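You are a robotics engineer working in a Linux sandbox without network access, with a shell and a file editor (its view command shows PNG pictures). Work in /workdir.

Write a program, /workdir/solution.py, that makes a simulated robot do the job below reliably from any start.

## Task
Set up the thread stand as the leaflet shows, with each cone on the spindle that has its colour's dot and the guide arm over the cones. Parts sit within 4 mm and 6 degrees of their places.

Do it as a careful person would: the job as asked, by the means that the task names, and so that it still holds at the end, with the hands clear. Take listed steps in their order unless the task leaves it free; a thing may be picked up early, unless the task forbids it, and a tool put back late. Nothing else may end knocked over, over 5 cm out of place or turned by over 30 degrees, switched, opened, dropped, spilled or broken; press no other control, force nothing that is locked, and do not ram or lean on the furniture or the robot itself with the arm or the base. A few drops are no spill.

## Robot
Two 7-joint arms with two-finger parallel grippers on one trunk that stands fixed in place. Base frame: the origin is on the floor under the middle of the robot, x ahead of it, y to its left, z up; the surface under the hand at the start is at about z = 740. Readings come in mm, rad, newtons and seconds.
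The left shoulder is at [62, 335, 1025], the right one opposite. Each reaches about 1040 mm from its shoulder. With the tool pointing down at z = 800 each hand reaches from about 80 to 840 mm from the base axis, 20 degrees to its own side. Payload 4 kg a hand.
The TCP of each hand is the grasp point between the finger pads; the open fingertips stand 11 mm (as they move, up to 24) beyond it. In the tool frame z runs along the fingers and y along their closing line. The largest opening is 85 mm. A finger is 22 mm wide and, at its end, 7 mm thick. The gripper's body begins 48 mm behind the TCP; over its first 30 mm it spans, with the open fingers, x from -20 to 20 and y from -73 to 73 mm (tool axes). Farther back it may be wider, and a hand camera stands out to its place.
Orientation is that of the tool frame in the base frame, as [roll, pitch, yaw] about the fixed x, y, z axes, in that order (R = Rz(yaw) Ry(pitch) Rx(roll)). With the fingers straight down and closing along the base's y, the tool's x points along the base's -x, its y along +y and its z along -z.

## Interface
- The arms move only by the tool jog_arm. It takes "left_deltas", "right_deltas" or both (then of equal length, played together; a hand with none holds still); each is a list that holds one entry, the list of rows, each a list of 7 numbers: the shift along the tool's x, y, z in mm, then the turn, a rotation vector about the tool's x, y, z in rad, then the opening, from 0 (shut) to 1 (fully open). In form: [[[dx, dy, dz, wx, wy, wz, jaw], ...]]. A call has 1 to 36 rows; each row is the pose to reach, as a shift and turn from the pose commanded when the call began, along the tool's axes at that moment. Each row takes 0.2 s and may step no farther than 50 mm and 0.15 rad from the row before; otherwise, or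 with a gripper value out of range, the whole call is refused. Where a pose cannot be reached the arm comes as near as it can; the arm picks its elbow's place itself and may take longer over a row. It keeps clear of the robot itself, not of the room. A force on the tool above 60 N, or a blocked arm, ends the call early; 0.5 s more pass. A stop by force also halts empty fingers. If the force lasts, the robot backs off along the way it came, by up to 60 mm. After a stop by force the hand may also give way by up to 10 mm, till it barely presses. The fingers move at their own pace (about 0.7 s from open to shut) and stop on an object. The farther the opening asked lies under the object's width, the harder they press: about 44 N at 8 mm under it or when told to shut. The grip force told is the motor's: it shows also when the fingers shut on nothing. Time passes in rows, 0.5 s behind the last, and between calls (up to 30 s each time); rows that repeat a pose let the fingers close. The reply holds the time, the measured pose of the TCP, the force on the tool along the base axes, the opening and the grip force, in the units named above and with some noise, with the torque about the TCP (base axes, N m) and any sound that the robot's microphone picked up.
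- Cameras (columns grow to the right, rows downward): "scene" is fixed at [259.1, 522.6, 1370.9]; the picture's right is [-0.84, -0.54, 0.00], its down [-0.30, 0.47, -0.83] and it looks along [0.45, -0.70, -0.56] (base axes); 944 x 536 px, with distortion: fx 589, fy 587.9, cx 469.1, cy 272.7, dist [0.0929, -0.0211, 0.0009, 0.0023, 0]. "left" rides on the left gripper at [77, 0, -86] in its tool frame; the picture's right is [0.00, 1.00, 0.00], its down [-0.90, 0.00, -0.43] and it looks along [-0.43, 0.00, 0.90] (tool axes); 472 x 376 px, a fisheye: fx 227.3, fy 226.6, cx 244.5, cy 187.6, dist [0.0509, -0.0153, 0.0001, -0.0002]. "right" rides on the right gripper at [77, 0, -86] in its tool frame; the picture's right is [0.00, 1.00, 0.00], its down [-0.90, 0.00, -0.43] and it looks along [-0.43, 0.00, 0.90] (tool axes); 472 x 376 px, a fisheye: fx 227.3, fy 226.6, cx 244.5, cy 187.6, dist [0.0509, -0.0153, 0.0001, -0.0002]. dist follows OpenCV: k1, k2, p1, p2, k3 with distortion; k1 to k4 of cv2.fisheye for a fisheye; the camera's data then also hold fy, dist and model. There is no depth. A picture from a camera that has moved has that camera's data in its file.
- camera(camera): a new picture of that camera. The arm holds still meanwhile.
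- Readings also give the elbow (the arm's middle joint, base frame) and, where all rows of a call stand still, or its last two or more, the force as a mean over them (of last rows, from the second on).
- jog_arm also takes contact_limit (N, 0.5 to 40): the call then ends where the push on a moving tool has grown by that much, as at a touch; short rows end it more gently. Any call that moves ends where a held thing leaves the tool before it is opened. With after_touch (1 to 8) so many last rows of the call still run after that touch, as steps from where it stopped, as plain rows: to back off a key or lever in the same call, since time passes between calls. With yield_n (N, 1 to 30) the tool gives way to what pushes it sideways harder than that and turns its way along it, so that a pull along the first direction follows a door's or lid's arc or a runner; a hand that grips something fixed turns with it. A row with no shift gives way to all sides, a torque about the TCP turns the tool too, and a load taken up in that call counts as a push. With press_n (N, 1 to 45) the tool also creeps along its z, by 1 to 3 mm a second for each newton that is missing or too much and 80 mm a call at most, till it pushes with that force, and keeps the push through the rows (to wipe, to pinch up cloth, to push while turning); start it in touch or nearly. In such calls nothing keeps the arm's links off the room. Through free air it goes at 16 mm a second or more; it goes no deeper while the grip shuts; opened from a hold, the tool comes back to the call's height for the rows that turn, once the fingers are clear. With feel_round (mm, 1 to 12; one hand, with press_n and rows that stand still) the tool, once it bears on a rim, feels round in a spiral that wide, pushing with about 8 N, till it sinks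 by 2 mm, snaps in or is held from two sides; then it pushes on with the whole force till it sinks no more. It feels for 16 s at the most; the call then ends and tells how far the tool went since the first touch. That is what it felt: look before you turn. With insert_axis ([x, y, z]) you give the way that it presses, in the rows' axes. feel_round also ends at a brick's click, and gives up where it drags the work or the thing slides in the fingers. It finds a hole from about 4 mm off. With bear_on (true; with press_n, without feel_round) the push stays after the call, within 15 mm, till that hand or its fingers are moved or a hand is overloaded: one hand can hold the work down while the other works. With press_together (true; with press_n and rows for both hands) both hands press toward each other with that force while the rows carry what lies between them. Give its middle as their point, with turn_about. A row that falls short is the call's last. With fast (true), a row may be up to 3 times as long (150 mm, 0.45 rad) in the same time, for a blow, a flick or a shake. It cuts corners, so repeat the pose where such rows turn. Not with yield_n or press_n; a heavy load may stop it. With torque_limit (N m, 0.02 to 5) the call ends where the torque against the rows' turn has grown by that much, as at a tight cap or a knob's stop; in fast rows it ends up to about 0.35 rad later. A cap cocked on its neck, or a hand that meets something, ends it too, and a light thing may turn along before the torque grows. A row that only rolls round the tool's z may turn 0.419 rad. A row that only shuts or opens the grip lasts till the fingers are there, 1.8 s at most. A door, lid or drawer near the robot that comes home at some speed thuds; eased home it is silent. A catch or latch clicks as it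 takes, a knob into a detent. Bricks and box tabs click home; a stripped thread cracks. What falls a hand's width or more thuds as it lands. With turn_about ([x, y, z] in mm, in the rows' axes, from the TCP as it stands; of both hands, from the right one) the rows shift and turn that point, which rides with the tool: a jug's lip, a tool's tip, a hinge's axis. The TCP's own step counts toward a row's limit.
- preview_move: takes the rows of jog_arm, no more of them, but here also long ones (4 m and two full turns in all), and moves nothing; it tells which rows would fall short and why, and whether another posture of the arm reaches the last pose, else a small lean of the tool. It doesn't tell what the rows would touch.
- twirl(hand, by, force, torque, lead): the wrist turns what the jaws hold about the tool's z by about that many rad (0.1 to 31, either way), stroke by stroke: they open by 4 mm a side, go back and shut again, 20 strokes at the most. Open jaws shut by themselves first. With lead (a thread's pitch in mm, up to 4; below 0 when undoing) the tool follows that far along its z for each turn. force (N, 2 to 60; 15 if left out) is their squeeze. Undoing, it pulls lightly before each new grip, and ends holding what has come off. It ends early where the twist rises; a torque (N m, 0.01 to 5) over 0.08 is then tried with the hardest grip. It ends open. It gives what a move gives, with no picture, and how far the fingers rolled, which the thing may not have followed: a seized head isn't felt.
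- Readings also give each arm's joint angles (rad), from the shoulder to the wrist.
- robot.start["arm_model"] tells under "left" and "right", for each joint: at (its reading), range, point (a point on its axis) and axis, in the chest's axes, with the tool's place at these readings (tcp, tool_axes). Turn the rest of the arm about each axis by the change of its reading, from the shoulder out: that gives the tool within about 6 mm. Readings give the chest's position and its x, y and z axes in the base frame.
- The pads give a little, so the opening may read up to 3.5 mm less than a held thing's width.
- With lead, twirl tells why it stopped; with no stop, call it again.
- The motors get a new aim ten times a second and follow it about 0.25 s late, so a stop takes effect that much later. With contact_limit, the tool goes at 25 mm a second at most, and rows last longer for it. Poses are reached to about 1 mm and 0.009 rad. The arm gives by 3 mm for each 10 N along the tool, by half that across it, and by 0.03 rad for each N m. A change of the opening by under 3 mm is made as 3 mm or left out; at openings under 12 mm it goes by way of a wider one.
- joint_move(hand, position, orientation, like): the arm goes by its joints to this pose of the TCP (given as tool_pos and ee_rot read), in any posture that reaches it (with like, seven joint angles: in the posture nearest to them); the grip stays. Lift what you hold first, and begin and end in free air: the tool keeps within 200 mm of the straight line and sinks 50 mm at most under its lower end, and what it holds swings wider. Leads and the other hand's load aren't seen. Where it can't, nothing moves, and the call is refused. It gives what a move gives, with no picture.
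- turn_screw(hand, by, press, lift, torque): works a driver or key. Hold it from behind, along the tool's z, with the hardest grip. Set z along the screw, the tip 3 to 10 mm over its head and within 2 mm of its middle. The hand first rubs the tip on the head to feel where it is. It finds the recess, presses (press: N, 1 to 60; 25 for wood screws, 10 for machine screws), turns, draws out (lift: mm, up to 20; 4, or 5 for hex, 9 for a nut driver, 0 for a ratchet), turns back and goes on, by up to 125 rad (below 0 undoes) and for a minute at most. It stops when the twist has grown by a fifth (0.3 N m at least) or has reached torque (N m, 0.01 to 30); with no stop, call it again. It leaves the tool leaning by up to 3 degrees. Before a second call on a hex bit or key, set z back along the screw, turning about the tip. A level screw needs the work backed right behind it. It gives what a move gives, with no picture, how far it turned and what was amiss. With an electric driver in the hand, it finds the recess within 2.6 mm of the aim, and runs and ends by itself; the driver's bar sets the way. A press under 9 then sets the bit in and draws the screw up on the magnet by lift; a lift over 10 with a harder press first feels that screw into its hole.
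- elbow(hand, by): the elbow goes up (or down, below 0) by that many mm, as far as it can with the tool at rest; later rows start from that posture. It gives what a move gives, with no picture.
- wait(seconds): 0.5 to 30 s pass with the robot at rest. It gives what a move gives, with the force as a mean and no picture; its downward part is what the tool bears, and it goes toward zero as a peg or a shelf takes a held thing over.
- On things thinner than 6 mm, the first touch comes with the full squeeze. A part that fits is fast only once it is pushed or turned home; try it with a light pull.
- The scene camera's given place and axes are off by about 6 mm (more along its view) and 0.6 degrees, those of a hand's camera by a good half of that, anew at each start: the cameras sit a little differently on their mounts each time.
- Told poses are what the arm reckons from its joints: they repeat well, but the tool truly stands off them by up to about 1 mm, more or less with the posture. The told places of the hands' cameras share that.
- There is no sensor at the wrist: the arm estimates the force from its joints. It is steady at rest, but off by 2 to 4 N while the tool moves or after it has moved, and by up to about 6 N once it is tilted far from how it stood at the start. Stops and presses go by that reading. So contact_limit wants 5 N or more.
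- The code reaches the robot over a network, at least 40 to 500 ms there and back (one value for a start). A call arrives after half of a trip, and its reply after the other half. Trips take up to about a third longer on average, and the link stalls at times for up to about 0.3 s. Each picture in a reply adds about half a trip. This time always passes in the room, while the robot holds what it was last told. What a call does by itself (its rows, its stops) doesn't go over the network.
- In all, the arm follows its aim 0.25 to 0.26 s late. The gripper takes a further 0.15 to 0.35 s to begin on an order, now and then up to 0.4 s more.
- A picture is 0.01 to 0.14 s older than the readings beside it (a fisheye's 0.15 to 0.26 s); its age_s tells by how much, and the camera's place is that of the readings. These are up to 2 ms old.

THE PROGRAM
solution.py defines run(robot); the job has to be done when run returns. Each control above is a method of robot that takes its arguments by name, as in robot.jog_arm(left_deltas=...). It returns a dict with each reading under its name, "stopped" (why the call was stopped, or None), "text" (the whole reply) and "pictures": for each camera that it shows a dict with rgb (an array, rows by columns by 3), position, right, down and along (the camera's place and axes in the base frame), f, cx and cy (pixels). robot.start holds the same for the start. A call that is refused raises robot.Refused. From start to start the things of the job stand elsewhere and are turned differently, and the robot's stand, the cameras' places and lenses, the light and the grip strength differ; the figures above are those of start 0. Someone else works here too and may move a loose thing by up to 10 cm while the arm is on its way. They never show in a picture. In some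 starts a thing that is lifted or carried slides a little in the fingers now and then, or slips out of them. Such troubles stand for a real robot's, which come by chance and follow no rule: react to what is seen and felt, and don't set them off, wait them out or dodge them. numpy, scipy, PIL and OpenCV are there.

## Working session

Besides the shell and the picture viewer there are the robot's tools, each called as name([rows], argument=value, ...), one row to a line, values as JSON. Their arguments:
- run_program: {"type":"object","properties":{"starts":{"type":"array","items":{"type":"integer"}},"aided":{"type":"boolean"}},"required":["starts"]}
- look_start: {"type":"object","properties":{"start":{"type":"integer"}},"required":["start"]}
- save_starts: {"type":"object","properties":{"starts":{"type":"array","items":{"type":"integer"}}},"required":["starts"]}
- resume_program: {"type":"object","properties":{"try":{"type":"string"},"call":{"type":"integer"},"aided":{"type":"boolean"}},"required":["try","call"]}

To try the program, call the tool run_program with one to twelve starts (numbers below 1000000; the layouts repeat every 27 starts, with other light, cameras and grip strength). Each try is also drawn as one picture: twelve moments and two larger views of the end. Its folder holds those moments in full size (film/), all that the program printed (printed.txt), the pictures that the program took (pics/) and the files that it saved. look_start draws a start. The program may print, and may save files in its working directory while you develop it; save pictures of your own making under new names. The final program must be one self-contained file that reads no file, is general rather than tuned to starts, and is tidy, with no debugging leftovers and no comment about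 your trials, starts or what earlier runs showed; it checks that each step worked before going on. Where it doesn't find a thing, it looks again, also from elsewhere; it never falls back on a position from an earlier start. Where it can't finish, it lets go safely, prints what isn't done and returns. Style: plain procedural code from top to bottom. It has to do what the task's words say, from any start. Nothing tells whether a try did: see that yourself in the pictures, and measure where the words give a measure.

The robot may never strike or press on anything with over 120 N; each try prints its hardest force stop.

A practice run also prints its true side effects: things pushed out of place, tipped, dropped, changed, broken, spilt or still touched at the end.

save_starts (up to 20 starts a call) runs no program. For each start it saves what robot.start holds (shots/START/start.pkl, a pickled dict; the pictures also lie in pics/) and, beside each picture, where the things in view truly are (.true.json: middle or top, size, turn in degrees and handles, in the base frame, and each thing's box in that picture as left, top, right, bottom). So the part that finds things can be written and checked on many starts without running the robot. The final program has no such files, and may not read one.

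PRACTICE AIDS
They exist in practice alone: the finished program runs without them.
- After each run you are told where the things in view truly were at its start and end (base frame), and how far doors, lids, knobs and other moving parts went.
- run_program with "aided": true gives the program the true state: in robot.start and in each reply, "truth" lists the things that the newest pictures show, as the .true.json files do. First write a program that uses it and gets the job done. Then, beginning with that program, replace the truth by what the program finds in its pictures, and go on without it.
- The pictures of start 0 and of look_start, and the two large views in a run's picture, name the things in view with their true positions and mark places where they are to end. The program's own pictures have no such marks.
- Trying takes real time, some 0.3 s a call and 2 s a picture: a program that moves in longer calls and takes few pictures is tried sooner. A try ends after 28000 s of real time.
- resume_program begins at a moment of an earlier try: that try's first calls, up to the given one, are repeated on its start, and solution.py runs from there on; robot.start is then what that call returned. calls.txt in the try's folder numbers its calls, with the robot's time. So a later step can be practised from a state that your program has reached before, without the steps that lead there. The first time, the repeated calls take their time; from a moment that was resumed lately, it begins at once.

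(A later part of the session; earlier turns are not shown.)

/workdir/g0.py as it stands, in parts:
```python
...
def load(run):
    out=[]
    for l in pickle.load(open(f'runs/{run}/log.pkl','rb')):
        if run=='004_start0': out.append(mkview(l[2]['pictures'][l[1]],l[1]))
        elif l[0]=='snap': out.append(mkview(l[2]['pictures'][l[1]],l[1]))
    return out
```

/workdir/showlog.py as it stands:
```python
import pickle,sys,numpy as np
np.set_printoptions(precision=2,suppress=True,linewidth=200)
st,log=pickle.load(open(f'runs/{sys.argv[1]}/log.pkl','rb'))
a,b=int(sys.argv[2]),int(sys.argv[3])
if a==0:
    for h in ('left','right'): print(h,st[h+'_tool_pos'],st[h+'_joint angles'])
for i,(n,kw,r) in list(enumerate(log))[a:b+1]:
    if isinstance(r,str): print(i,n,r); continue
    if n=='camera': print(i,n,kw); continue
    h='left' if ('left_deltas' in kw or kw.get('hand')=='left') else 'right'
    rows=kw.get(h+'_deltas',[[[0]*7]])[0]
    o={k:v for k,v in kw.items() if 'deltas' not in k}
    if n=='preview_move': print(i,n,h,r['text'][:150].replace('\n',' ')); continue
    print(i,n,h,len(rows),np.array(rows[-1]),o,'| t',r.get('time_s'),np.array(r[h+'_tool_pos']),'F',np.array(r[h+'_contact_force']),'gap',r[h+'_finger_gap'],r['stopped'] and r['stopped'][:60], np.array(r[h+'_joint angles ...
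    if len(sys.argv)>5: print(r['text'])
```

```bash
cd /workdir && for d in runs/009* runs/010* runs/011*; do echo "== $d"; grep -a -E "Setback|heard|found|no longer|not on" $d/printed.txt | cut -c1-170 | head -12; done
```

```text
== runs/009_start19
== runs/009_start2
== runs/009_start4
== runs/010_start0
Setback: the held thing left the tool
   found [('holder', array([566., -25., 740.]), np.float64(1.0), 0.95, np.float64(0.93))] missed [('dish', 'plain', 1)] 124
   found [('holder', array([566., -25., 740.]), np.float64(1.0), 0.95, np.float64(0.93))] missed [('dish', 'plain', 1)] 171
Setback: no dish is to be seen
   found [('holder', array([566., -25., 740.]), np.float64(1.0), 0.95, np.float64(0.93))] missed [('dish', 'plain', 1)] 202
Setback: no dish is to be seen
   found [('holder', array([566., -25., 740.]), np.float64(1.0), 0.95, np.float64(0.93))] missed [('dish', 'plain', 1)] 233
Setback: no dish is to be seen
   found [('holder', array([566., -25., 740.]), np.float64(1.0), 0.95, np.float64(0.93))] missed [('dish', 'plain', 1)] 264
Setback: no dish is to be seen
   found [('holder', array([566., -25., 740.]), np.float64(1.0), 0.95, np.float64(0.93))] missed [('dish', 'plain', 1)] 295
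Setback: no dish is to be seen
== runs/010_start1
A holder is no longer where it was.
Setback: something has been moved
   found [('holder', array([552., 369., 740.]), np.float64(1.0), 0.94, np.float64(0.83))] missed [] 117
Setback: stopped in row 5 (left hand): the held thing left the tool; the commanded pose is now the measured one
   found [('holder', array([634., 363., 740.]), np.float64(1.0), 0.87, np.float64(0.83))] missed [] 155
Setback: the arm fell short
== runs/010_start10
A holder is no longer where it was.
Setback: something has been moved
   found [('holder', array([479.,  94., 740.]), np.float64(1.0), 0.95, np.float64(0.92))] missed [] 118
Setback: the arm fell short
   found [('mast', array([ 467., -121.,  746.]), np.float64(0.0), 0.86, np.float64(0.56))] missed [] 248
  [259] ['heard: thud']
Setback: stopped in row 12 (left hand): the held thing left the tool; the commanded pose is now the measured one
   found [('mast', array([ 467., -126.,  746.]), np.float64(0.0), 0.75, np.float64(0.74))] missed [] 270
Setback: the arm fell short
   found [('mast', array([ 468., -126.,  746.]), np.float64(0.0), 0.86, np.float64(0.61))] missed [] 299
== runs/010_start2
A holder is no longer where it was.
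Setback: something has been moved
   found [('holder', array([491., 344., 740.]), np.float64(1.0), 0.87, np.float64(0.86))] missed [] 142
  [238] ['heard: thud']
Setback: stopped in row 5 (left hand): the held thing left the tool; the commanded pose is now the measured one
   found [('mast', array([506.,   8., 746.]), np.float64(0.0), 0.98, np.float64(0.61))] missed [] 251
== runs/010_start3
Setback: the arm fell short
   found [('mast', array([472.,   7., 746.]), np.float64(-0.0), 0.85, np.float64(0.67))] missed [] 234
Setback: the arm fell short
   found [('mast', array([474.,   7., 746.]), np.float64(-0.0), 0.85, np.float64(0.73))] missed [] 260
Setback: the arm fell short
   found [('mast', array([474.,   7., 746.]), np.float64(-0.0), 0.86, np.float64(0.72))] missed [] 286
Setback: the arm fell short
   found [('mast', array([473.,   7., 746.]), np.float64(0.0), 0.87, np.float64(0.66))] missed [] 312
A mast is no longer where it was.
Setback: something has been moved
== runs/010_start5
== runs/010_start6
A holder is no longer where it was.
Setback: something has been moved
   found [('holder', array([468.,  -6., 740.]), np.float64(1.0), 0.91, np.float64(0.82))] missed [] 116
Setback: the mast does not go on
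   found [('mast', array([ 559., -163.,  746.]), np.float64(0.0), 0.83, np.float64(0.6))] missed [] 289
Setback: the mast does not go on
   found [('mast', array([ 558., -162.,  746.]), np.float64(0.0), 0.82, np.float64(0.71))] missed [] 354
Setback: the arm fell short
   found [('guide', array([ 801., -460.,  740.]), np.float64(1.0), 0.87, np.float64(0.98))] missed [('mast', 'plain', 1)] 414
Setback: no mast is to be seen
   found [('guide', array([ 801., -460.,  740.]), np.float64(1.0), 0.87, np.float64(0.98))] missed [('mast', 'plain', 1)] 445
Setback: no mast is to be seen
== runs/010_start7
== runs/010_start8
Setback: the holder is not to be seen on its seat
   found [('holder', array([798.,  53., 740.]), np.float64(1.0), 0.88, np.float64(0.95))] missed [('holder', 'plain', 1)] 182
Setback: the holder does not go on
   found [('holder', array([803.,  55., 740.]), np.float64(1.0), 0.91, np.float64(0.78))] missed [('holder', 'plain', 1)] 278
Setback: the holder does not go on
   found [('holder', array([808.,  52., 740.]), np.float64(1.0), 0.86, np.float64(0.75))] missed [('holder', 'plain', 1)] 370
Setback: the holder does not go on
   found [('holder', array([812.,  52., 740.]), np.float64(1.0), 0.81, np.float64(0.72))] missed [('holder', 'plain', 1)] 459
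Setback: the holder does not go on
== runs/010_start9
Setback: the mast does not go on
   found [('mast', array([467.,  -6., 746.]), np.float64(-0.0), 0.73, np.float64(0.63))] missed [] 279
Setback: the guide does not go on
   found [('guide', array([ 504., -301.,  740.]), np.float64(1.0), 0.85, np.float64(0.94))] missed [] 378
Setback: the guide does not go on
   found [('guide', array([ 503., -298.,  740.]), np.float64(1.0), 0.84, np.float64(0.94))] missed [] 442
Setback: the guide does not go on
   found [('guide', array([ 504., -297.,  740.]), np.float64(1.0), 0.84, np.float64(0.94))] missed [] 504
== runs/011_start3
Setback: the holder has been moved a little
Setback: the holder has been moved a little
A cone is not on its seat.
   found [] [('cone', 'green', 1)] 408
Setback: no cone is to be seen
A holder is not on its seat.
   found [] [('cone', 'green', 1), ('holder', 'plain', 1)] 469
Setback: no holder is to be seen
   found [] [('cone', 'green', 1), ('holder', 'plain', 1)] 519
Setback: no holder is to be seen
A dish is not on its seat.
   found [] [('cone', 'green', 1), ('dish', 'plain', 1), ('holder', 'plain', 1)] 580
== runs/011_start6
== runs/011_start8
A cone is not on its seat.
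A cone is not on its seat.
A cone is not on its seat.
   found [] [('cone', 'pink', 1), ('cone', 'green', 1), ('cone', 'yellow', 1)] 424
Setback: no cone is to be seen
== runs/011_start9
Setback: stopped in row 11 (right hand): the arm was blocked (hand on the other arm); the commanded pose is now the measured one
  [190] ['heard: thud']
Setback: the arm fell short
   found [('mast', 466.0, 20.0, 746.0, -0.0, 0.79)] [('holder', 'plain', 1)] 280
Setback: no holder is to be seen
   found [('mast', 466.0, 20.0, 746.0, -0.0, 0.79)] [('holder', 'plain', 1)] 331
Setback: no holder is to be seen
   found [('mast', 466.0, 20.0, 746.0, -0.0, 0.79)] [('holder', 'plain', 1)] 381
Setback: no holder is to be seen
   found [('mast', 466.0, 20.0, 746.0, -0.0, 0.79)] [('holder', 'plain', 1)] 431
Setback: no holder is to be seen
```

```bash
cd /workdir && cat > slips.py <<'E'
import pickle,glob,sys,numpy as np
np.set_printoptions(precision=0,suppress=True,linewidth=200)
for d in sorted(glob.glob('runs/0*')):
    if len(sys.argv)>1 and not any(d.startswith('runs/'+a) for a in sys.argv[1:]): continue
    try: st,log=pickle.load(open(d+'/log.pkl','rb'))
    except Exception as e: continue
    prev=st
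    for i,(n,kw,r) in enumerate(log):
        if isinstance(r,dict) and 'left_tool_pos' in r:
            if r.get('stopped') and 'left the tool' in r['stopped'] or 'heard' in r['text']:
                h='left' if 'left_deltas' in kw else 'right'
                print(d[5:],i,h,'gap',prev[h+'_finger_gap'],'->',r[h+'_finger_gap'],'from',np.array(prev[h+'_tool_pos']),'at',np.array(r[h+'_tool_pos']),(r['stopped'] or '')[:18],'rows',len(kw.get(h+'_deltas',[[]])[0]),[l for l in r['text'].split('\n') if 'heard' in l])
            prev=r
E
python3 slips.py
```

```text
009_start2 62 left gap 57.5 -> 46.4 from [611. 392. 775.] at [616. 377. 879.] stopped in row 6 ( rows 19 []
010_start0 83 right gap 57.8 -> 44.6 from [658. -95. 858.] at [658. -95. 844.] stopped in row 7 ( rows 25 []
010_start1 143 left gap 29.5 -> 16.7 from [636. 364. 796.] at [636. 363. 896.] stopped in row 5 ( rows 19 []
010_start10 259 left gap 11.9 -> 0.0 from [474. -60. 780.] at [ 478.  -61. 1067.] stopped in row 12  rows 36 ['heard: thud']
010_start2 238 left gap 12.0 -> 0.0 from [493. -34. 780.] at [491. -34. 914.] stopped in row 5 ( rows 30 ['heard: thud']
011_start9 190 right gap 30.0 -> 40.3 from [385. 267. 966.] at [386. 266. 966.]  rows 3 ['heard: thud']
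```

```bash
cd /workdir && cat tab.py | head -20; python3 tab.py 0 27 | cut -c1-230; cat t18.py
```

```text
import json,pickle,sys
for s in range(int(sys.argv[1]),int(sys.argv[2])):
    th={}
    for c in ['scene','left','right']:
        for t in json.load(open(f'shots/{s}/pics/000_{c}.true.json'))['things']:
            th.setdefault((t['name'],tuple(t['centre'])),(t,[]))[1].append(c[0])
    st=pickle.load(open(f'shots/{s}/start.pkl','rb'))
    print('==',s,st['left_tool_pos'],st['right_tool_pos'],st['pictures']['scene']['position'],st['pictures']['scene']['along'], st['chest position'])
    by={}
    for (n,c),(t,cs) in sorted(th.items()):
        by.setdefault(n,[]).append(f"{int(c[0])},{int(c[1])},{int(c[2])}"+(f"/{t['yaw']:.0f}" if n in('stand base','square mast','guide arm') else '')+(f" T{t['tilt']}" if t['tilt'] else ''))
    print('   ',' | '.join(f"{n}: {'  '.join(v)}" for n,v in by.items() if n not in ('roll spindle',)))
== 0 [538.7, 72.0, 1078.2] [466.3, -279.2, 1020.9] [ 259.1  522.6 1370.9] [ 0.4477 -0.6969 -0.5603] [0.1, -0.1, 1024.8]
    cone dish: 598,139,745  660,23,745  730,214,745 | cone holder: 565,-25,761  760,8,761  766,142,761 | guide arm: 872,-359,753/-163 | overlock cone: 505,-259,795  509,-347,795  680,-563,795 | spindle block: 710,300,749 | square 
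== 1 [499.6, 213.2, 1017.7] [416.5, -194.7, 1112.8] [ 284.8  693.3 1355.9] [ 0.3505 -0.7466 -0.5654] [0.2, -0.2, 1024.8]
    cone dish: 405,97,745  505,250,745  603,184,745 | cone holder: 593,303,761  636,365,761  712,252,761 | guide arm: 705,-198,753/1 | overlock cone: 429,-45,795  433,-159,795  631,-325,795 | spindle block: 610,450,749 | square ma
== 2 [440.1, 446.4, 1065.0] [376.2, -13.6, 1032.1] [ 210.   179.3 1843. ] [ 0.3048 -0.0859 -0.9485] [0.0, -0.1, 1024.9]
    cone dish: 558,258,745  614,390,745  807,407,745 | cone holder: 400,136,761  502,429,761  659,303,761 | guide arm: 805,-256,753/-87 | guide bar: 537,700,746 | overlock cone: 418,44,795  610,-366,795  700,-116,795 | spindle blo
== 3 [426.6, 171.7, 1109.4] [514.3, -176.1, 1025.8] [ 169.4  703.4 1511.8] [ 0.3952 -0.6584 -0.6406] [-0.1, 0.1, 1024.8]
    cone dish: 357,-74,745  518,201,745  744,97,745 | cone holder: 369,189,761  643,287,761  671,174,761 | guide arm: 829,-232,753/179 | overlock cone: 337,-207,795  432,-195,795  477,-271,795 | square mast: 473,8,746/139 T90 | st
== 4 [430.2, 162.7, 1098.2] [481.3, -252.8, 1030.5] [ 314.2  782.7 1557.6] [ 0.1665 -0.6958 -0.6986] [-0.0, -0.1, 1024.8]
    cone dish: 397,90,745  569,372,745  695,294,745 | cone holder: 332,182,761  469,343,761  604,237,761 | guide arm: 698,-326,753/-115 | overlock cone: 383,-23,795  505,-381,795  539,-163,795 | square mast: 485,0,746/141 T90 | st
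== 5 [460.8, 288.4, 1092.6] [447.1, -106.6, 1081.2] [ 201.2  852.1 1909. ] [ 0.3248 -0.5286 -0.7843] [-0.1, 0.2, 1024.8]
    cone dish: 459,206,745  570,422,745  628,214,745 | cone holder: 630,320,761  694,406,761  739,232,761 | guide arm: 871,-233,753/147 | overlock cone: 456,-140,795  632,-229,795  804,-68,795 | spindle block: 660,500,749 | square
== 6 [440.6, 130.4, 1068.3] [479.7, -256.6, 1023.6] [ 314.  -799.7 1531.1] [ 0.3798  0.6646 -0.6434] [-0.1, 0.1, 1024.7]
    cone dish: 407,159,745  512,113,745  553,-13,745 | cone holder: 511,-94,761  621,178,761  738,276,761 | guide arm: 804,-429,753/175 | overlock cone: 432,-166,795  482,-320,795  581,-343,795 | spindle block: 660,350,749 | squar
== 7 [435.2, 147.9, 1112.6] [483.7, -247.2, 1043.3] [ 391.5  648.2 1538. ] [ 0.1401 -0.7163 -0.6836] [-0.0, -0.2, 1024.7]
    cone dish: 446,-38,745  721,213,745  741,130,745 | cone holder: 433,62,761  515,115,761  720,62,761 | guide arm: 858,-421,753/47 | overlock cone: 451,-170,795  555,-487,795  556,-382,795 | square mast: 531,-151,746/136 T90 | s
== 8 [447.4, 107.2, 1069.1] [493.8, -227.4, 1007.1] [  70.8  685.5 1469.5] [ 0.5066 -0.6122 -0.6071] [-0.0, 0.1, 1024.8]
    cone dish: 369,94,745  457,276,745  685,86,745 | cone holder: 432,-96,761  609,107,761  798,53,761 | guide arm: 901,-364,753/148 | overlock cone: 518,-260,795  681,-357,795  696,-263,795 | square mast: 528,-72,746/141 T90 | st
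== 9 [415.6, 196.0, 1091.6] [520.3, -157.7, 984.8] [ 225.4  686.  1502.1] [ 0.3284 -0.6706 -0.6652] [0.0, 0.1, 1024.7]
    cone dish: 364,192,745  697,271,745  704,364,745 | cone holder: 396,284,761  528,256,761  619,170,761 | guide arm: 649,-371,753/85 | overlock cone: 464,-337,795  472,-150,795  788,-181,795 | square mast: 466,20,746/146 T90 | s
== 10 [436.7, 144.8, 1055.1] [500.4, -213.6, 1047.2] [  124.  -1194.3  1704. ] [ 0.3727  0.7206 -0.5847] [0.1, 0.0, 1024.9]
    cone dish: 333,20,745  580,176,745  701,120,745 | cone holder: 411,151,761  439,20,761  711,201,761 | guide arm: 753,-467,753/-120 | overlock cone: 522,-370,795  620,-382,795  732,-245,795 | spindle block: 610,350,749 | square
== 11 [511.5, 362.8, 1028.5] [451.3, -89.9, 1036.2] [ 275.8 -786.6 1431.7] [ 0.2951  0.7918 -0.5347] [0.0, 0.1, 1024.7]
    cone dish: 426,295,745  586,260,745  727,137,745 | cone holder: 552,434,761  709,266,761  735,373,761 | guide arm: 816,-238,753/34 | overlock cone: 401,-85,795  557,-151,795  725,33,795 | spindle block: 610,500,749 | square ma
== 12 [501.4, 209.8, 1017.2] [437.5, -141.9, 1069.2] [ 273.3 -886.8 1412.4] [ 0.3959  0.7526 -0.5262] [0.1, 0.1, 1024.8]
    cone dish: 657,182,745  749,261,745  836,-5,745 | cone holder: 469,-47,761  545,296,761  710,78,761 | guide arm: 876,-388,753/-140 | overlock cone: 452,-191,795  531,-131,795  585,-348,795 | spindle block: 710,350,749 | square
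== 13 [438.5, 138.3, 1051.0] [439.7, -319.3, 1097.9] [ 286.5 -833.2 1501. ] [ 0.2698  0.7195 -0.6399] [-0.1, -0.1, 1024.7]
    cone dish: 411,-144,745  414,9,745  713,157,745 | cone holder: 562,59,761  614,137,761  714,-106,761 | guide arm: 825,-334,753/-166 | overlock cone: 406,-235,795  448,-324,795  612,-354,795 | spindle block: 610,350,749 | squar
== 14 [435.3, 326.2, 1060.5] [373.3, -45.3, 1091.9] [ 306.9 -767.6 1423.8] [ 0.2612  0.7887 -0.5564] [0.1, 0.0, 1024.8]
    cone dish: 411,122,745  572,222,745  651,351,745 | cone holder: 430,309,761  692,207,761  693,270,761 | guide arm: 821,-205,753/22 | overlock cone: 412,-26,795  642,-307,795  733,53,795 | spindle block: 610,450,749 | square ma
== 15 [506.2, 197.7, 1040.1] [437.3, -142.1, 1107.7] [-143.5 -976.2 1607.3] [ 0.5127  0.6634 -0.545 ] [-0.0, -0.0, 1024.8]
    cone dish: 573,283,745  691,214,745  761,315,745 | cone holder: 414,76,761  495,-24,761  591,201,761 | guide arm: 816,-299,753/-82 | overlock cone: 423,-238,795  546,-442,795  678,-291,795 | spindle block: 660,400,749 | square
== 16 [444.8, 116.8, 1073.4] [425.3, -172.8, 1084.7] [   29.6 -1040.5  1660.8] [ 0.4715  0.6578 -0.5874] [-0.0, 0.0, 1024.7]
    cone dish: 573,176,745  722,155,745  802,-73,745 | cone holder: 450,-47,761  600,91,761  688,84,761 | guide arm: 828,-430,753/85 | overlock cone: 665,-506,795  685,-310,795  847,-253,795 | square mast: 539,-91,746/163 T90 | st
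== 17 [479.2, 255.1, 1027.9] [519.2, -160.1, 989.4] [ 137.7  780.3 1904.6] [ 0.3989 -0.4888 -0.7759] [-0.0, 0.0, 1024.8]
    cone dish: 488,217,745  511,1,745  794,235,745 | cone holder: 580,223,761  705,384,761  813,422,761 | guide arm: 914,-208,753/-35 | overlock cone: 453,116,795  520,-90,795  690,-320,795 | spindle block: 710,500,749 | square ma
== 18 [439.4, 136.6, 1061.3] [429.8, -332.6, 1062.6] [ 247.1  690.3 1386.9] [ 0.2204 -0.7919 -0.5695] [0.1, 0.1, 1024.6]
    cone dish: 357,-83,745  406,80,745  602,109,745 | cone holder: 398,199,761  524,139,761  682,246,761 | guide arm: 748,-375,753/-85 | overlock cone: 414,-248,795  622,-304,795  865,-251,795 | spindle block: 610,350,749 | square
== 19 [525.9, 137.3, 996.5] [473.6, -330.9, 1012.4] [ 126.   618.1 2312.6] [ 0.3156 -0.4174 -0.8522] [0.1, 0.0, 1024.8]
    cone dish: 517,32,745  533,200,745  769,165,745 | cone holder: 618,122,761  695,30,761  787,82,761 | guide arm: 727,-576,753/-158 | overlock cone: 507,-236,795  582,-341,795  779,-418,795 | spindle block: 710,300,749 | square 
== 20 [429.7, 161.7, 1059.9] [478.8, -258.7, 1013.1] [ 169.9  602.2 1662.4] [ 0.3798 -0.4529 -0.8066] [0.0, 0.1, 1024.8]
    cone dish: 384,-28,745  432,237,745  665,252,745 | cone holder: 453,340,761  689,357,761  734,-1,761 | guide arm: 780,-272,753/147 | overlock cone: 511,-254,795  611,-284,795  723,89,795 | square mast: 493,80,746/142 T90 | sta
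== 21 [455.1, 64.6, 1092.2] [463.7, -283.9, 1047.5] [ 138.9  649.1 1435.1] [ 0.4584 -0.6626 -0.5923] [-0.0, 0.1, 1024.9]
    cone dish: 401,-158,745  430,-56,745  562,95,745 | cone holder: 451,176,761  599,204,761  726,255,761 | guide arm: 819,-393,753/-25 | overlock cone: 487,-252,795  555,-383,795  657,-325,795 | square mast: 526,-89,746/137 T90 |
== 22 [497.1, 219.5, 1036.6] [523.3, -146.2, 1022.4] [ 206.5 -764.6 1387.1] [ 0.4069  0.7218 -0.5599] [0.1, -0.1, 1024.7]
    cone dish: 425,14,745  752,245,745  764,101,745 | cone holder: 458,211,761  642,268,761  679,386,761 | guide arm: 583,-350,753/-160 | overlock cone: 596,-222,795  765,-40,795  773,-244,795 | spindle block: 660,450,749 | square
== 23 [415.4, 197.3, 1090.1] [529.1, -123.9, 1001.2] [ 403.4  784.2 1395. ] [ 0.1648 -0.7756 -0.6093] [-0.2, 0.1, 1024.8]
    cone dish: 404,275,745  618,204,745  626,299,745 | cone holder: 494,340,761  680,380,761  740,202,761 | guide arm: 636,-192,753/167 | overlock cone: 353,-30,795  471,-303,795  497,227,795 | square mast: 477,73,746/138 T90 | st
== 24 [432.9, 155.3, 1062.3] [521.8, -347.1, 994.0] [ 316.9  728.3 1460.3] [ 0.1854 -0.7665 -0.6148] [-0.0, -0.1, 1024.7]
    cone dish: 384,-158,745  416,-36,745  616,274,745 | cone holder: 599,200,761  721,-166,761  794,251,761 | guide arm: 754,-400,753/112 | overlock cone: 434,-446,795  469,-355,795  580,-303,795 | spindle block: 610,350,749 | squ
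== 25 [492.8, 229.6, 1059.9] [434.2, -150.8, 1057.2] [   35.2 -1401.2  1788.5] [ 0.375   0.7623 -0.5276] [-0.0, 0.0, 1024.8]
    cone dish: 541,197,745  624,290,745  661,184,745 | cone holder: 547,279,761  718,5,761  723,337,761 | guide arm: 826,-304,753/105 | overlock cone: 477,-257,795  541,-392,795  717,-144,795 | spindle block: 610,400,749 | square 
== 26 [435.2, 148.9, 1062.2] [492.1, -230.4, 1042.0] [ 239.7 -933.8 1483. ] [ 0.3433  0.7039 -0.6218] [-0.2, -0.1, 1024.8]
    cone dish: 397,92,745  555,172,745  717,-162,745 | cone holder: 395,-65,761  625,64,761  629,244,761 | guide arm: 735,-441,753/-149 | overlock cone: 379,-220,795  439,-458,795  532,-391,795 | spindle block: 610,300,749 | squar
# dry run of the planning with a perfect arm and no pictures
exec(open('/workdir/rp.py').read())
import io
def feasible(robot,hand,poses): return True
def follow(robot,hand,poses,opening=None,rest=1,**o):
    a=ARMS[hand]
    for p,q in zip([a]+list(poses),poses):
        d,t=np.linalg.norm(p['p']-q['p']),np.linalg.norm(turn_of(p['R'].T@q['R']))
        assert d<50 and t<8.55,(d,t)
    if opening is not None: a['opening']=opening
    a.update(p=poses[-1]['p'],R=poses[-1]['R'],heading=poses[-1]['heading']); r=WORLD['reply']
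    r[hand+'_tool_pos']=a['p']; r[hand+'_ee_rot']=Rotation.from_matrix(a['R']).as_euler('xyz'); r[hand+'_finger_gap']=max(a['opening'],a['load']['gap'] if a['load'] else 0)
def photograph(robot,hand): return {'p':to_world(ARMS[hand],CAMERA_AT)}
class RB:
    def joint_move(self,**k): return WORLD['reply']
for s in sys.argv[1:]:
    cached(f'010_start{s}'); WORLD.update(unsure=[],failed=[],in_doubt=False); WORLD['reply']=dict(WORLD['reply']); out=[]
    print('==',s,WORLD['stand']['p'],round(np.degrees(np.arctan2(*WORLD['stand']['R'][1::-1,0]))))
    for kind in ORDER:
        t0=time.time()
        things=[t for t in WORLD['loose'] if t['kind']==kind]
        jobs=[(t,seat) for t in things for seat in [x for x in free_seats(kind) if x['tone']==t['tone']][:1]]
        plan=first_feasible(RB(),[p for t,seat in jobs for p in make_plans(t,seat)])
        if plan is None: print('  no direct plan',kind); continue
        h=plan['hand']; travel(RB(),h,pose_above(plan),plan['opening'],25.0); follow(0,h,sweep(ARMS[h],shifted(plan['take'],12*UP)),0)
        lose(plan['thing']); ARMS[h]['load']=dict(plan['load'],gap=GRIPS[kind][0]); follow(0,h,[ARMS[h]],0)
        travel(RB(),h,shifted(plan['leave'],UP*(SEATS[kind][1]+9)),margin=15.0); t1=time.time()
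        if kind not in ROUND:
            vs=views_from_side(RB(),h,plan['goal']); m=plan['goal']['p']-(kind=='mast')*70*UP
            print('  ',kind,h,round(plan['cost'],1),'head',round(plan['leave']['heading']),[(round(np.degrees(np.arctan2(*(m-v['p'])[1::-1]))),round(np.linalg.norm(m-v['p'])),round(90-angle_between((v['p']-m)/np.linalg.norm(m-v['p']),UP))) for v in vs],round(t1-t0,1),round(time.time()-t1,1))
        else: out.append(round(t1-t0,1))
        ARMS[h]['load']=None; WORLD['placed'].append(plan['goal']); draw_up(0,h,40)
    print('  ',out)
```

```bash
cd /workdir && python3 tab.py 0 27 | grep -o "stand base: [^|]*" | tr '\n' ';' | sed 's/stand base: //g'; echo; python3 showlog.py 011_start9 186 191 j | cut -c1-330; sed -n '/holder/,$p' runs/011_start3/detail.txt | head -30 | cut -c1-200
```

```text
676,-178,784/-88;583,-4,784/-85;697,116,784/91;611,-1,784/-95;605,43,784/-76;635,34,784/-87;690,-139,784/-82;669,-162,784/-85;689,-122,784/176;636,-44,784/-69;593,-74,784/-97;599,50,784/-90;704,-121,784/-85;603,-127,784/-94;600,1,784/-90;677,-48,784/-92;673,-98,784/-90;676,26,784/-92;575,-111,784/-89;742,-141,784/83;596,-10,784/-90;631,-123,784/-89;626,42,784/-88;639,35,784/-5;603,-49,784/93;599,-50,784/-90;585,-154,784/-87;
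186 jog_arm right 6 [  2.08   0.   -11.82   0.     0.     0.     0.2 ] {} | t 365.3 [394.8 281.3 795.2] F [ 2.5  1.8 -0.3] gap 30.0 None [ 0.88  1.11 -0.55  0.96  0.64  1.05 -0.63]
187 camera {'camera': 'right'}
188 preview_move right every row is in reach
189 jog_arm right 36 [ -92.86  471.22 -101.94   -0.01   -0.03    0.04    0.2 ] {} | t 368.7 [385.4 267.1 966.2] F [ 0.9 -2.1 -3.3] gap 30.0 stopped in row 11 (right hand): the arm was blocked (hand on [ 1.01  1.11 -0.55  0.32  0.53  1.76 -0.38]
190 jog_arm right 3 [0.   0.   0.   0.   0.   0.   0.47] {} | t 370.6 [385.6 266.4 965.9] F [-0.1 -2.  -2.6] gap 40.3 None [ 1.    1.1  -0.56  0.35  0.53  1.74 -0.39]
191 jog_arm right 7 [-22.59   8.5  -53.74   0.     0.     0.     0.47] {} | t 372.7 [ 374.9  245.  1018.6] F [3.1 1.  0.5] gap 40.3 None [ 0.99  1.01 -0.56  0.37  0.51  1.81 -0.39]
holder [643.53 287.21 740.16] left 0.2 -15 -13 0 True 129
   locate holder [ 0.03 -0.73  0.76] 0.69 122 131
   locate holder [0.54 0.38 1.07] 0.8 121 133
holder [644.1  286.86 740.16] left 0.2 -15 -19 0 True 137
   locate holder [-0.17 -0.42  0.86] 0.7 123 139
   locate holder [0.06 0.36 0.99] 0.79 121 141
holder [643.99 286.8  740.16] left 0.2 -15 -17 0 True 145
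   locate holder [-0.13 -0.28  0.9 ] 0.84 123 147
   locate holder [0.16 0.11 1.16] 0.81 121 149
   gap 30.9 22.6 [ 0.28  0.27 -0.15] [0.9, -0.8, -0.6]
   hold [-0.24  0.47  0.25] [-0.02  2.19 -0.02] 0.93 88 30.9 153
   hold [0.01 0.3  0.87] [-0.12  0.72  0.  ] 0.94 88 30.9 156
   stand [ 0.17 -0.3  -0.72] 0.07 0.89 274
   lined 7.35 [-0.1   0.12 -0.28] [ 0.01 -0.13 -0.  ]
   hold [-0.05 -0.29 -0.14] [ 0.03 -0.07  0.01] 0.92 88 30.9 158
   stand [ 0.06 -0.21  0.24] -0.1 0.88 367
   lined 0.41 [-0.09 -0.36 -0.19] [-0.03 -0.19 -0.  ]
  [160] stop: the force on the tool changed by as much
   lowered 48.37 [3.4, -2.3, -1.7]
   lowered 2.36 [3.4, -3.6, 0.7]
   stand [-0.04  0.2  -0.23] 0.04 0.88 385
holder [671.12 174.6  740.14] left 0.2 -15 -20 0 True 166
   locate holder [ 0.35 -0.69  0.64] 0.63 123 168
   locate holder [-0.19 -0.14  0.95] 0.69 121 170
   gap 30.9 23.6 [-0.28 -0.47  0.17] [0.2, -2.2, 0.0]
   hold [ 0.7   0.4  -0.41] [-0.07  2.3  -0.  ] 0.9 88 30.9 174
   hold [-0.6   0.31  0.82] [ 0.01  0.77 -0.01] 0.94 89 30.9 177
   stand [-0.03 -0.35  0.27] 0.04 0.88 357
   lined 2.55 [ 0.23 -0.12  0.3 ] [-0.02  0.29  0.  ]
  [180] stop: the force on the tool changed by as much
```

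```bash
cd /workdir && python3 showlog.py 011_start3 129 151 j | cut -c1-250; python3 showlog.py 011_start9 175 186 j | cut -c1-250
```

```text
129 preview_move left every row is in reach
130 jog_arm left 23 [-215.74 -290.82  -86.88    0.09   -0.31   -0.56    0.55] {} | t 302.4 [647.2 292.3 821.3] F [-0.5 -1.  -2. ] gap 47.2 None [-0.18  0.94 -0.5   1.24  0.46  1.08 -0.11]
131 camera {'camera': 'left'}
132 jog_arm left 11 [ 0.22  0.7  38.04  0.    0.    0.    0.55] {'contact_limit': 7.0} | t 306.0 [648.1 291.5 783.2] F [-0.8 -1.6 -0.3] gap 47.2 None [-0.17  0.99 -0.48  1.26  0.48  1.   -0.12]
133 camera {'camera': 'left'}
134 jog_arm left 3 [0.   0.   0.   0.   0.   0.   0.55] {} | t 307.9 [648.1 291.6 783.2] F [-0.8 -1.7 -0.4] gap 47.2 None [-0.17  0.99 -0.48  1.26  0.48  1.   -0.12]
135 jog_arm left 11 [   0.      0.   -120.      0.      0.      0.      0.55] {} | t 310.9 [647.3 291.6 903.4] F [ 0.   0.5 -0.7] gap 47.2 None [-0.17  0.84 -0.51  1.14  0.4   1.26 -0.06]
136 preview_move left every row is in reach
137 preview_move left every row is in reach
138 jog_arm left 7 [ 0.43 -0.51 81.96  0.    0.    0.    0.55] {} | t 314.3 [648.2 292.  821. ] F [-1.5 -0.8  0. ] gap 47.2 None [-0.17  0.93 -0.49  1.24  0.45  1.08 -0.1 ]
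139 camera {'camera': 'left'}
140 jog_arm left 11 [-0.06  0.45 38.04  0.    0.    0.    0.55] {'contact_limit': 7.0} | t 317.8 [648.1 291.7 782.9] F [ 0.  -1.6  0.3] gap 47.2 None [-0.16  0.98 -0.47  1.26  0.47  1.   -0.12]
141 camera {'camera': 'left'}
142 jog_arm left 3 [0.   0.   0.   0.   0.   0.   0.55] {} | t 319.7 [648.1 291.8 783. ] F [-0.1 -1.5  0.2] gap 47.2 None [-0.16  0.98 -0.47  1.26  0.47  1.   -0.12]
143 jog_arm left 11 [   0.      0.   -120.      0.      0.      0.      0.55] {} | t 322.8 [648.6 290.9 903.7] F [-0.9 -0.1 -0.5] gap 47.2 None [-0.18  0.84 -0.53  1.14  0.41  1.26 -0.07]
144 preview_move left every row is in reach
145 preview_move left every row is in reach
146 jog_arm left 7 [-0.04 -0.36 81.96  0.    0.    0.    0.55] {} | t 326.1 [648.2 291.6 821.2] F [-1.3 -1.8 -0.2] gap 47.2 None [-0.17  0.93 -0.48  1.24  0.44  1.08 -0.1 ]
147 camera {'camera': 'left'}
148 jog_arm left 11 [-0.05  0.3  38.04  0.    0.    0.    0.55] {'contact_limit': 7.0} | t 329.7 [647.6 291.3 783.3] F [ 0.  -1.3  0.2] gap 47.2 None [-0.17  0.99 -0.48  1.26  0.48  1.01 -0.13]
149 camera {'camera': 'left'}
150 jog_arm left 4 [-2.25  5.44 -0.05  0.    0.    0.    0.55] {'contact_limit': 7.0} | t 331.8 [644.2 286.9 783.2] F [ 0.9 -0.9 -0.5] gap 47.2 None [-0.16  0.98 -0.48  1.28  0.48  1.   -0.14]
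151 jog_arm left 3 [0.  0.  0.  0.  0.  0.  0.2] {} | t 333.8 [644.3 286.9 783.2] F [ 0.9 -0.8 -0.6] gap 30.9 None [-0.17  0.98 -0.48  1.28  0.48  1.   -0.14]
175 preview_move left every row is in reach
176 jog_arm left 22 [-208.58 -344.91 -170.63   -0.      0.04   -0.16    1.  ] {} | t 347.1 [ 450.   399.6 1030.7] F [ 0.  -1.  -1.3] gap 85.2 None [ 0.1   0.23  0.36  1.65 -0.09  1.27  0.28]
177 preview_move right every row is in reach
178 preview_move right every row is in reach
179 jog_arm right 36 [ -55.85 -682.32  202.98    0.07    0.17   -0.78    0.55] {} | t 355.6 [392.6 282.7 827.7] F [ 3.5 -0.1  1. ] gap 47.3 None [ 0.88  1.07 -0.58  0.94  0.63  1.11 -0.61]
180 jog_arm right 2 [0.   0.   0.   0.   0.   0.   0.55] {} | t 356.8 [392.9 282.5 826.9] F [3.7 0.7 0.7] gap 47.3 None [ 0.88  1.08 -0.58  0.94  0.63  1.11 -0.61]
181 camera {'camera': 'right'}
182 jog_arm right 11 [-6.72  1.08 39.27  0.    0.    0.    0.55] {'contact_limit': 7.0} | t 359.9 [393.9 281.8 786.8] F [ 1.9  1.9 -0.2] gap 47.3 None [ 0.88  1.12 -0.55  0.97  0.65  1.03 -0.63]
183 camera {'camera': 'right'}
184 jog_arm right 3 [ 0.05  0.93  3.69  0.    0.   -0.    0.55] {'contact_limit': 7.0} | t 361.6 [394.9 281.6 783. ] F [ 0.4  1.4 -0.9] gap 47.3 None [ 0.88  1.13 -0.55  0.97  0.65  1.03 -0.63]
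185 jog_arm right 3 [0.  0.  0.  0.  0.  0.  0.2] {} | t 363.4 [394.9 281.7 783.3] F [ 0.4  1.5 -0.6] gap 30.0 None [ 0.88  1.13 -0.55  0.97  0.65  1.03 -0.63]
186 jog_arm right 6 [  2.08   0.   -11.82   0.     0.     0.     0.2 ] {} | t 365.3 [394.8 281.3 795.2] F [ 2.5  1.8 -0.3] gap 30.0 None [ 0.88  1.11 -0.55  0.96  0.64  1.05 -0.63]
```

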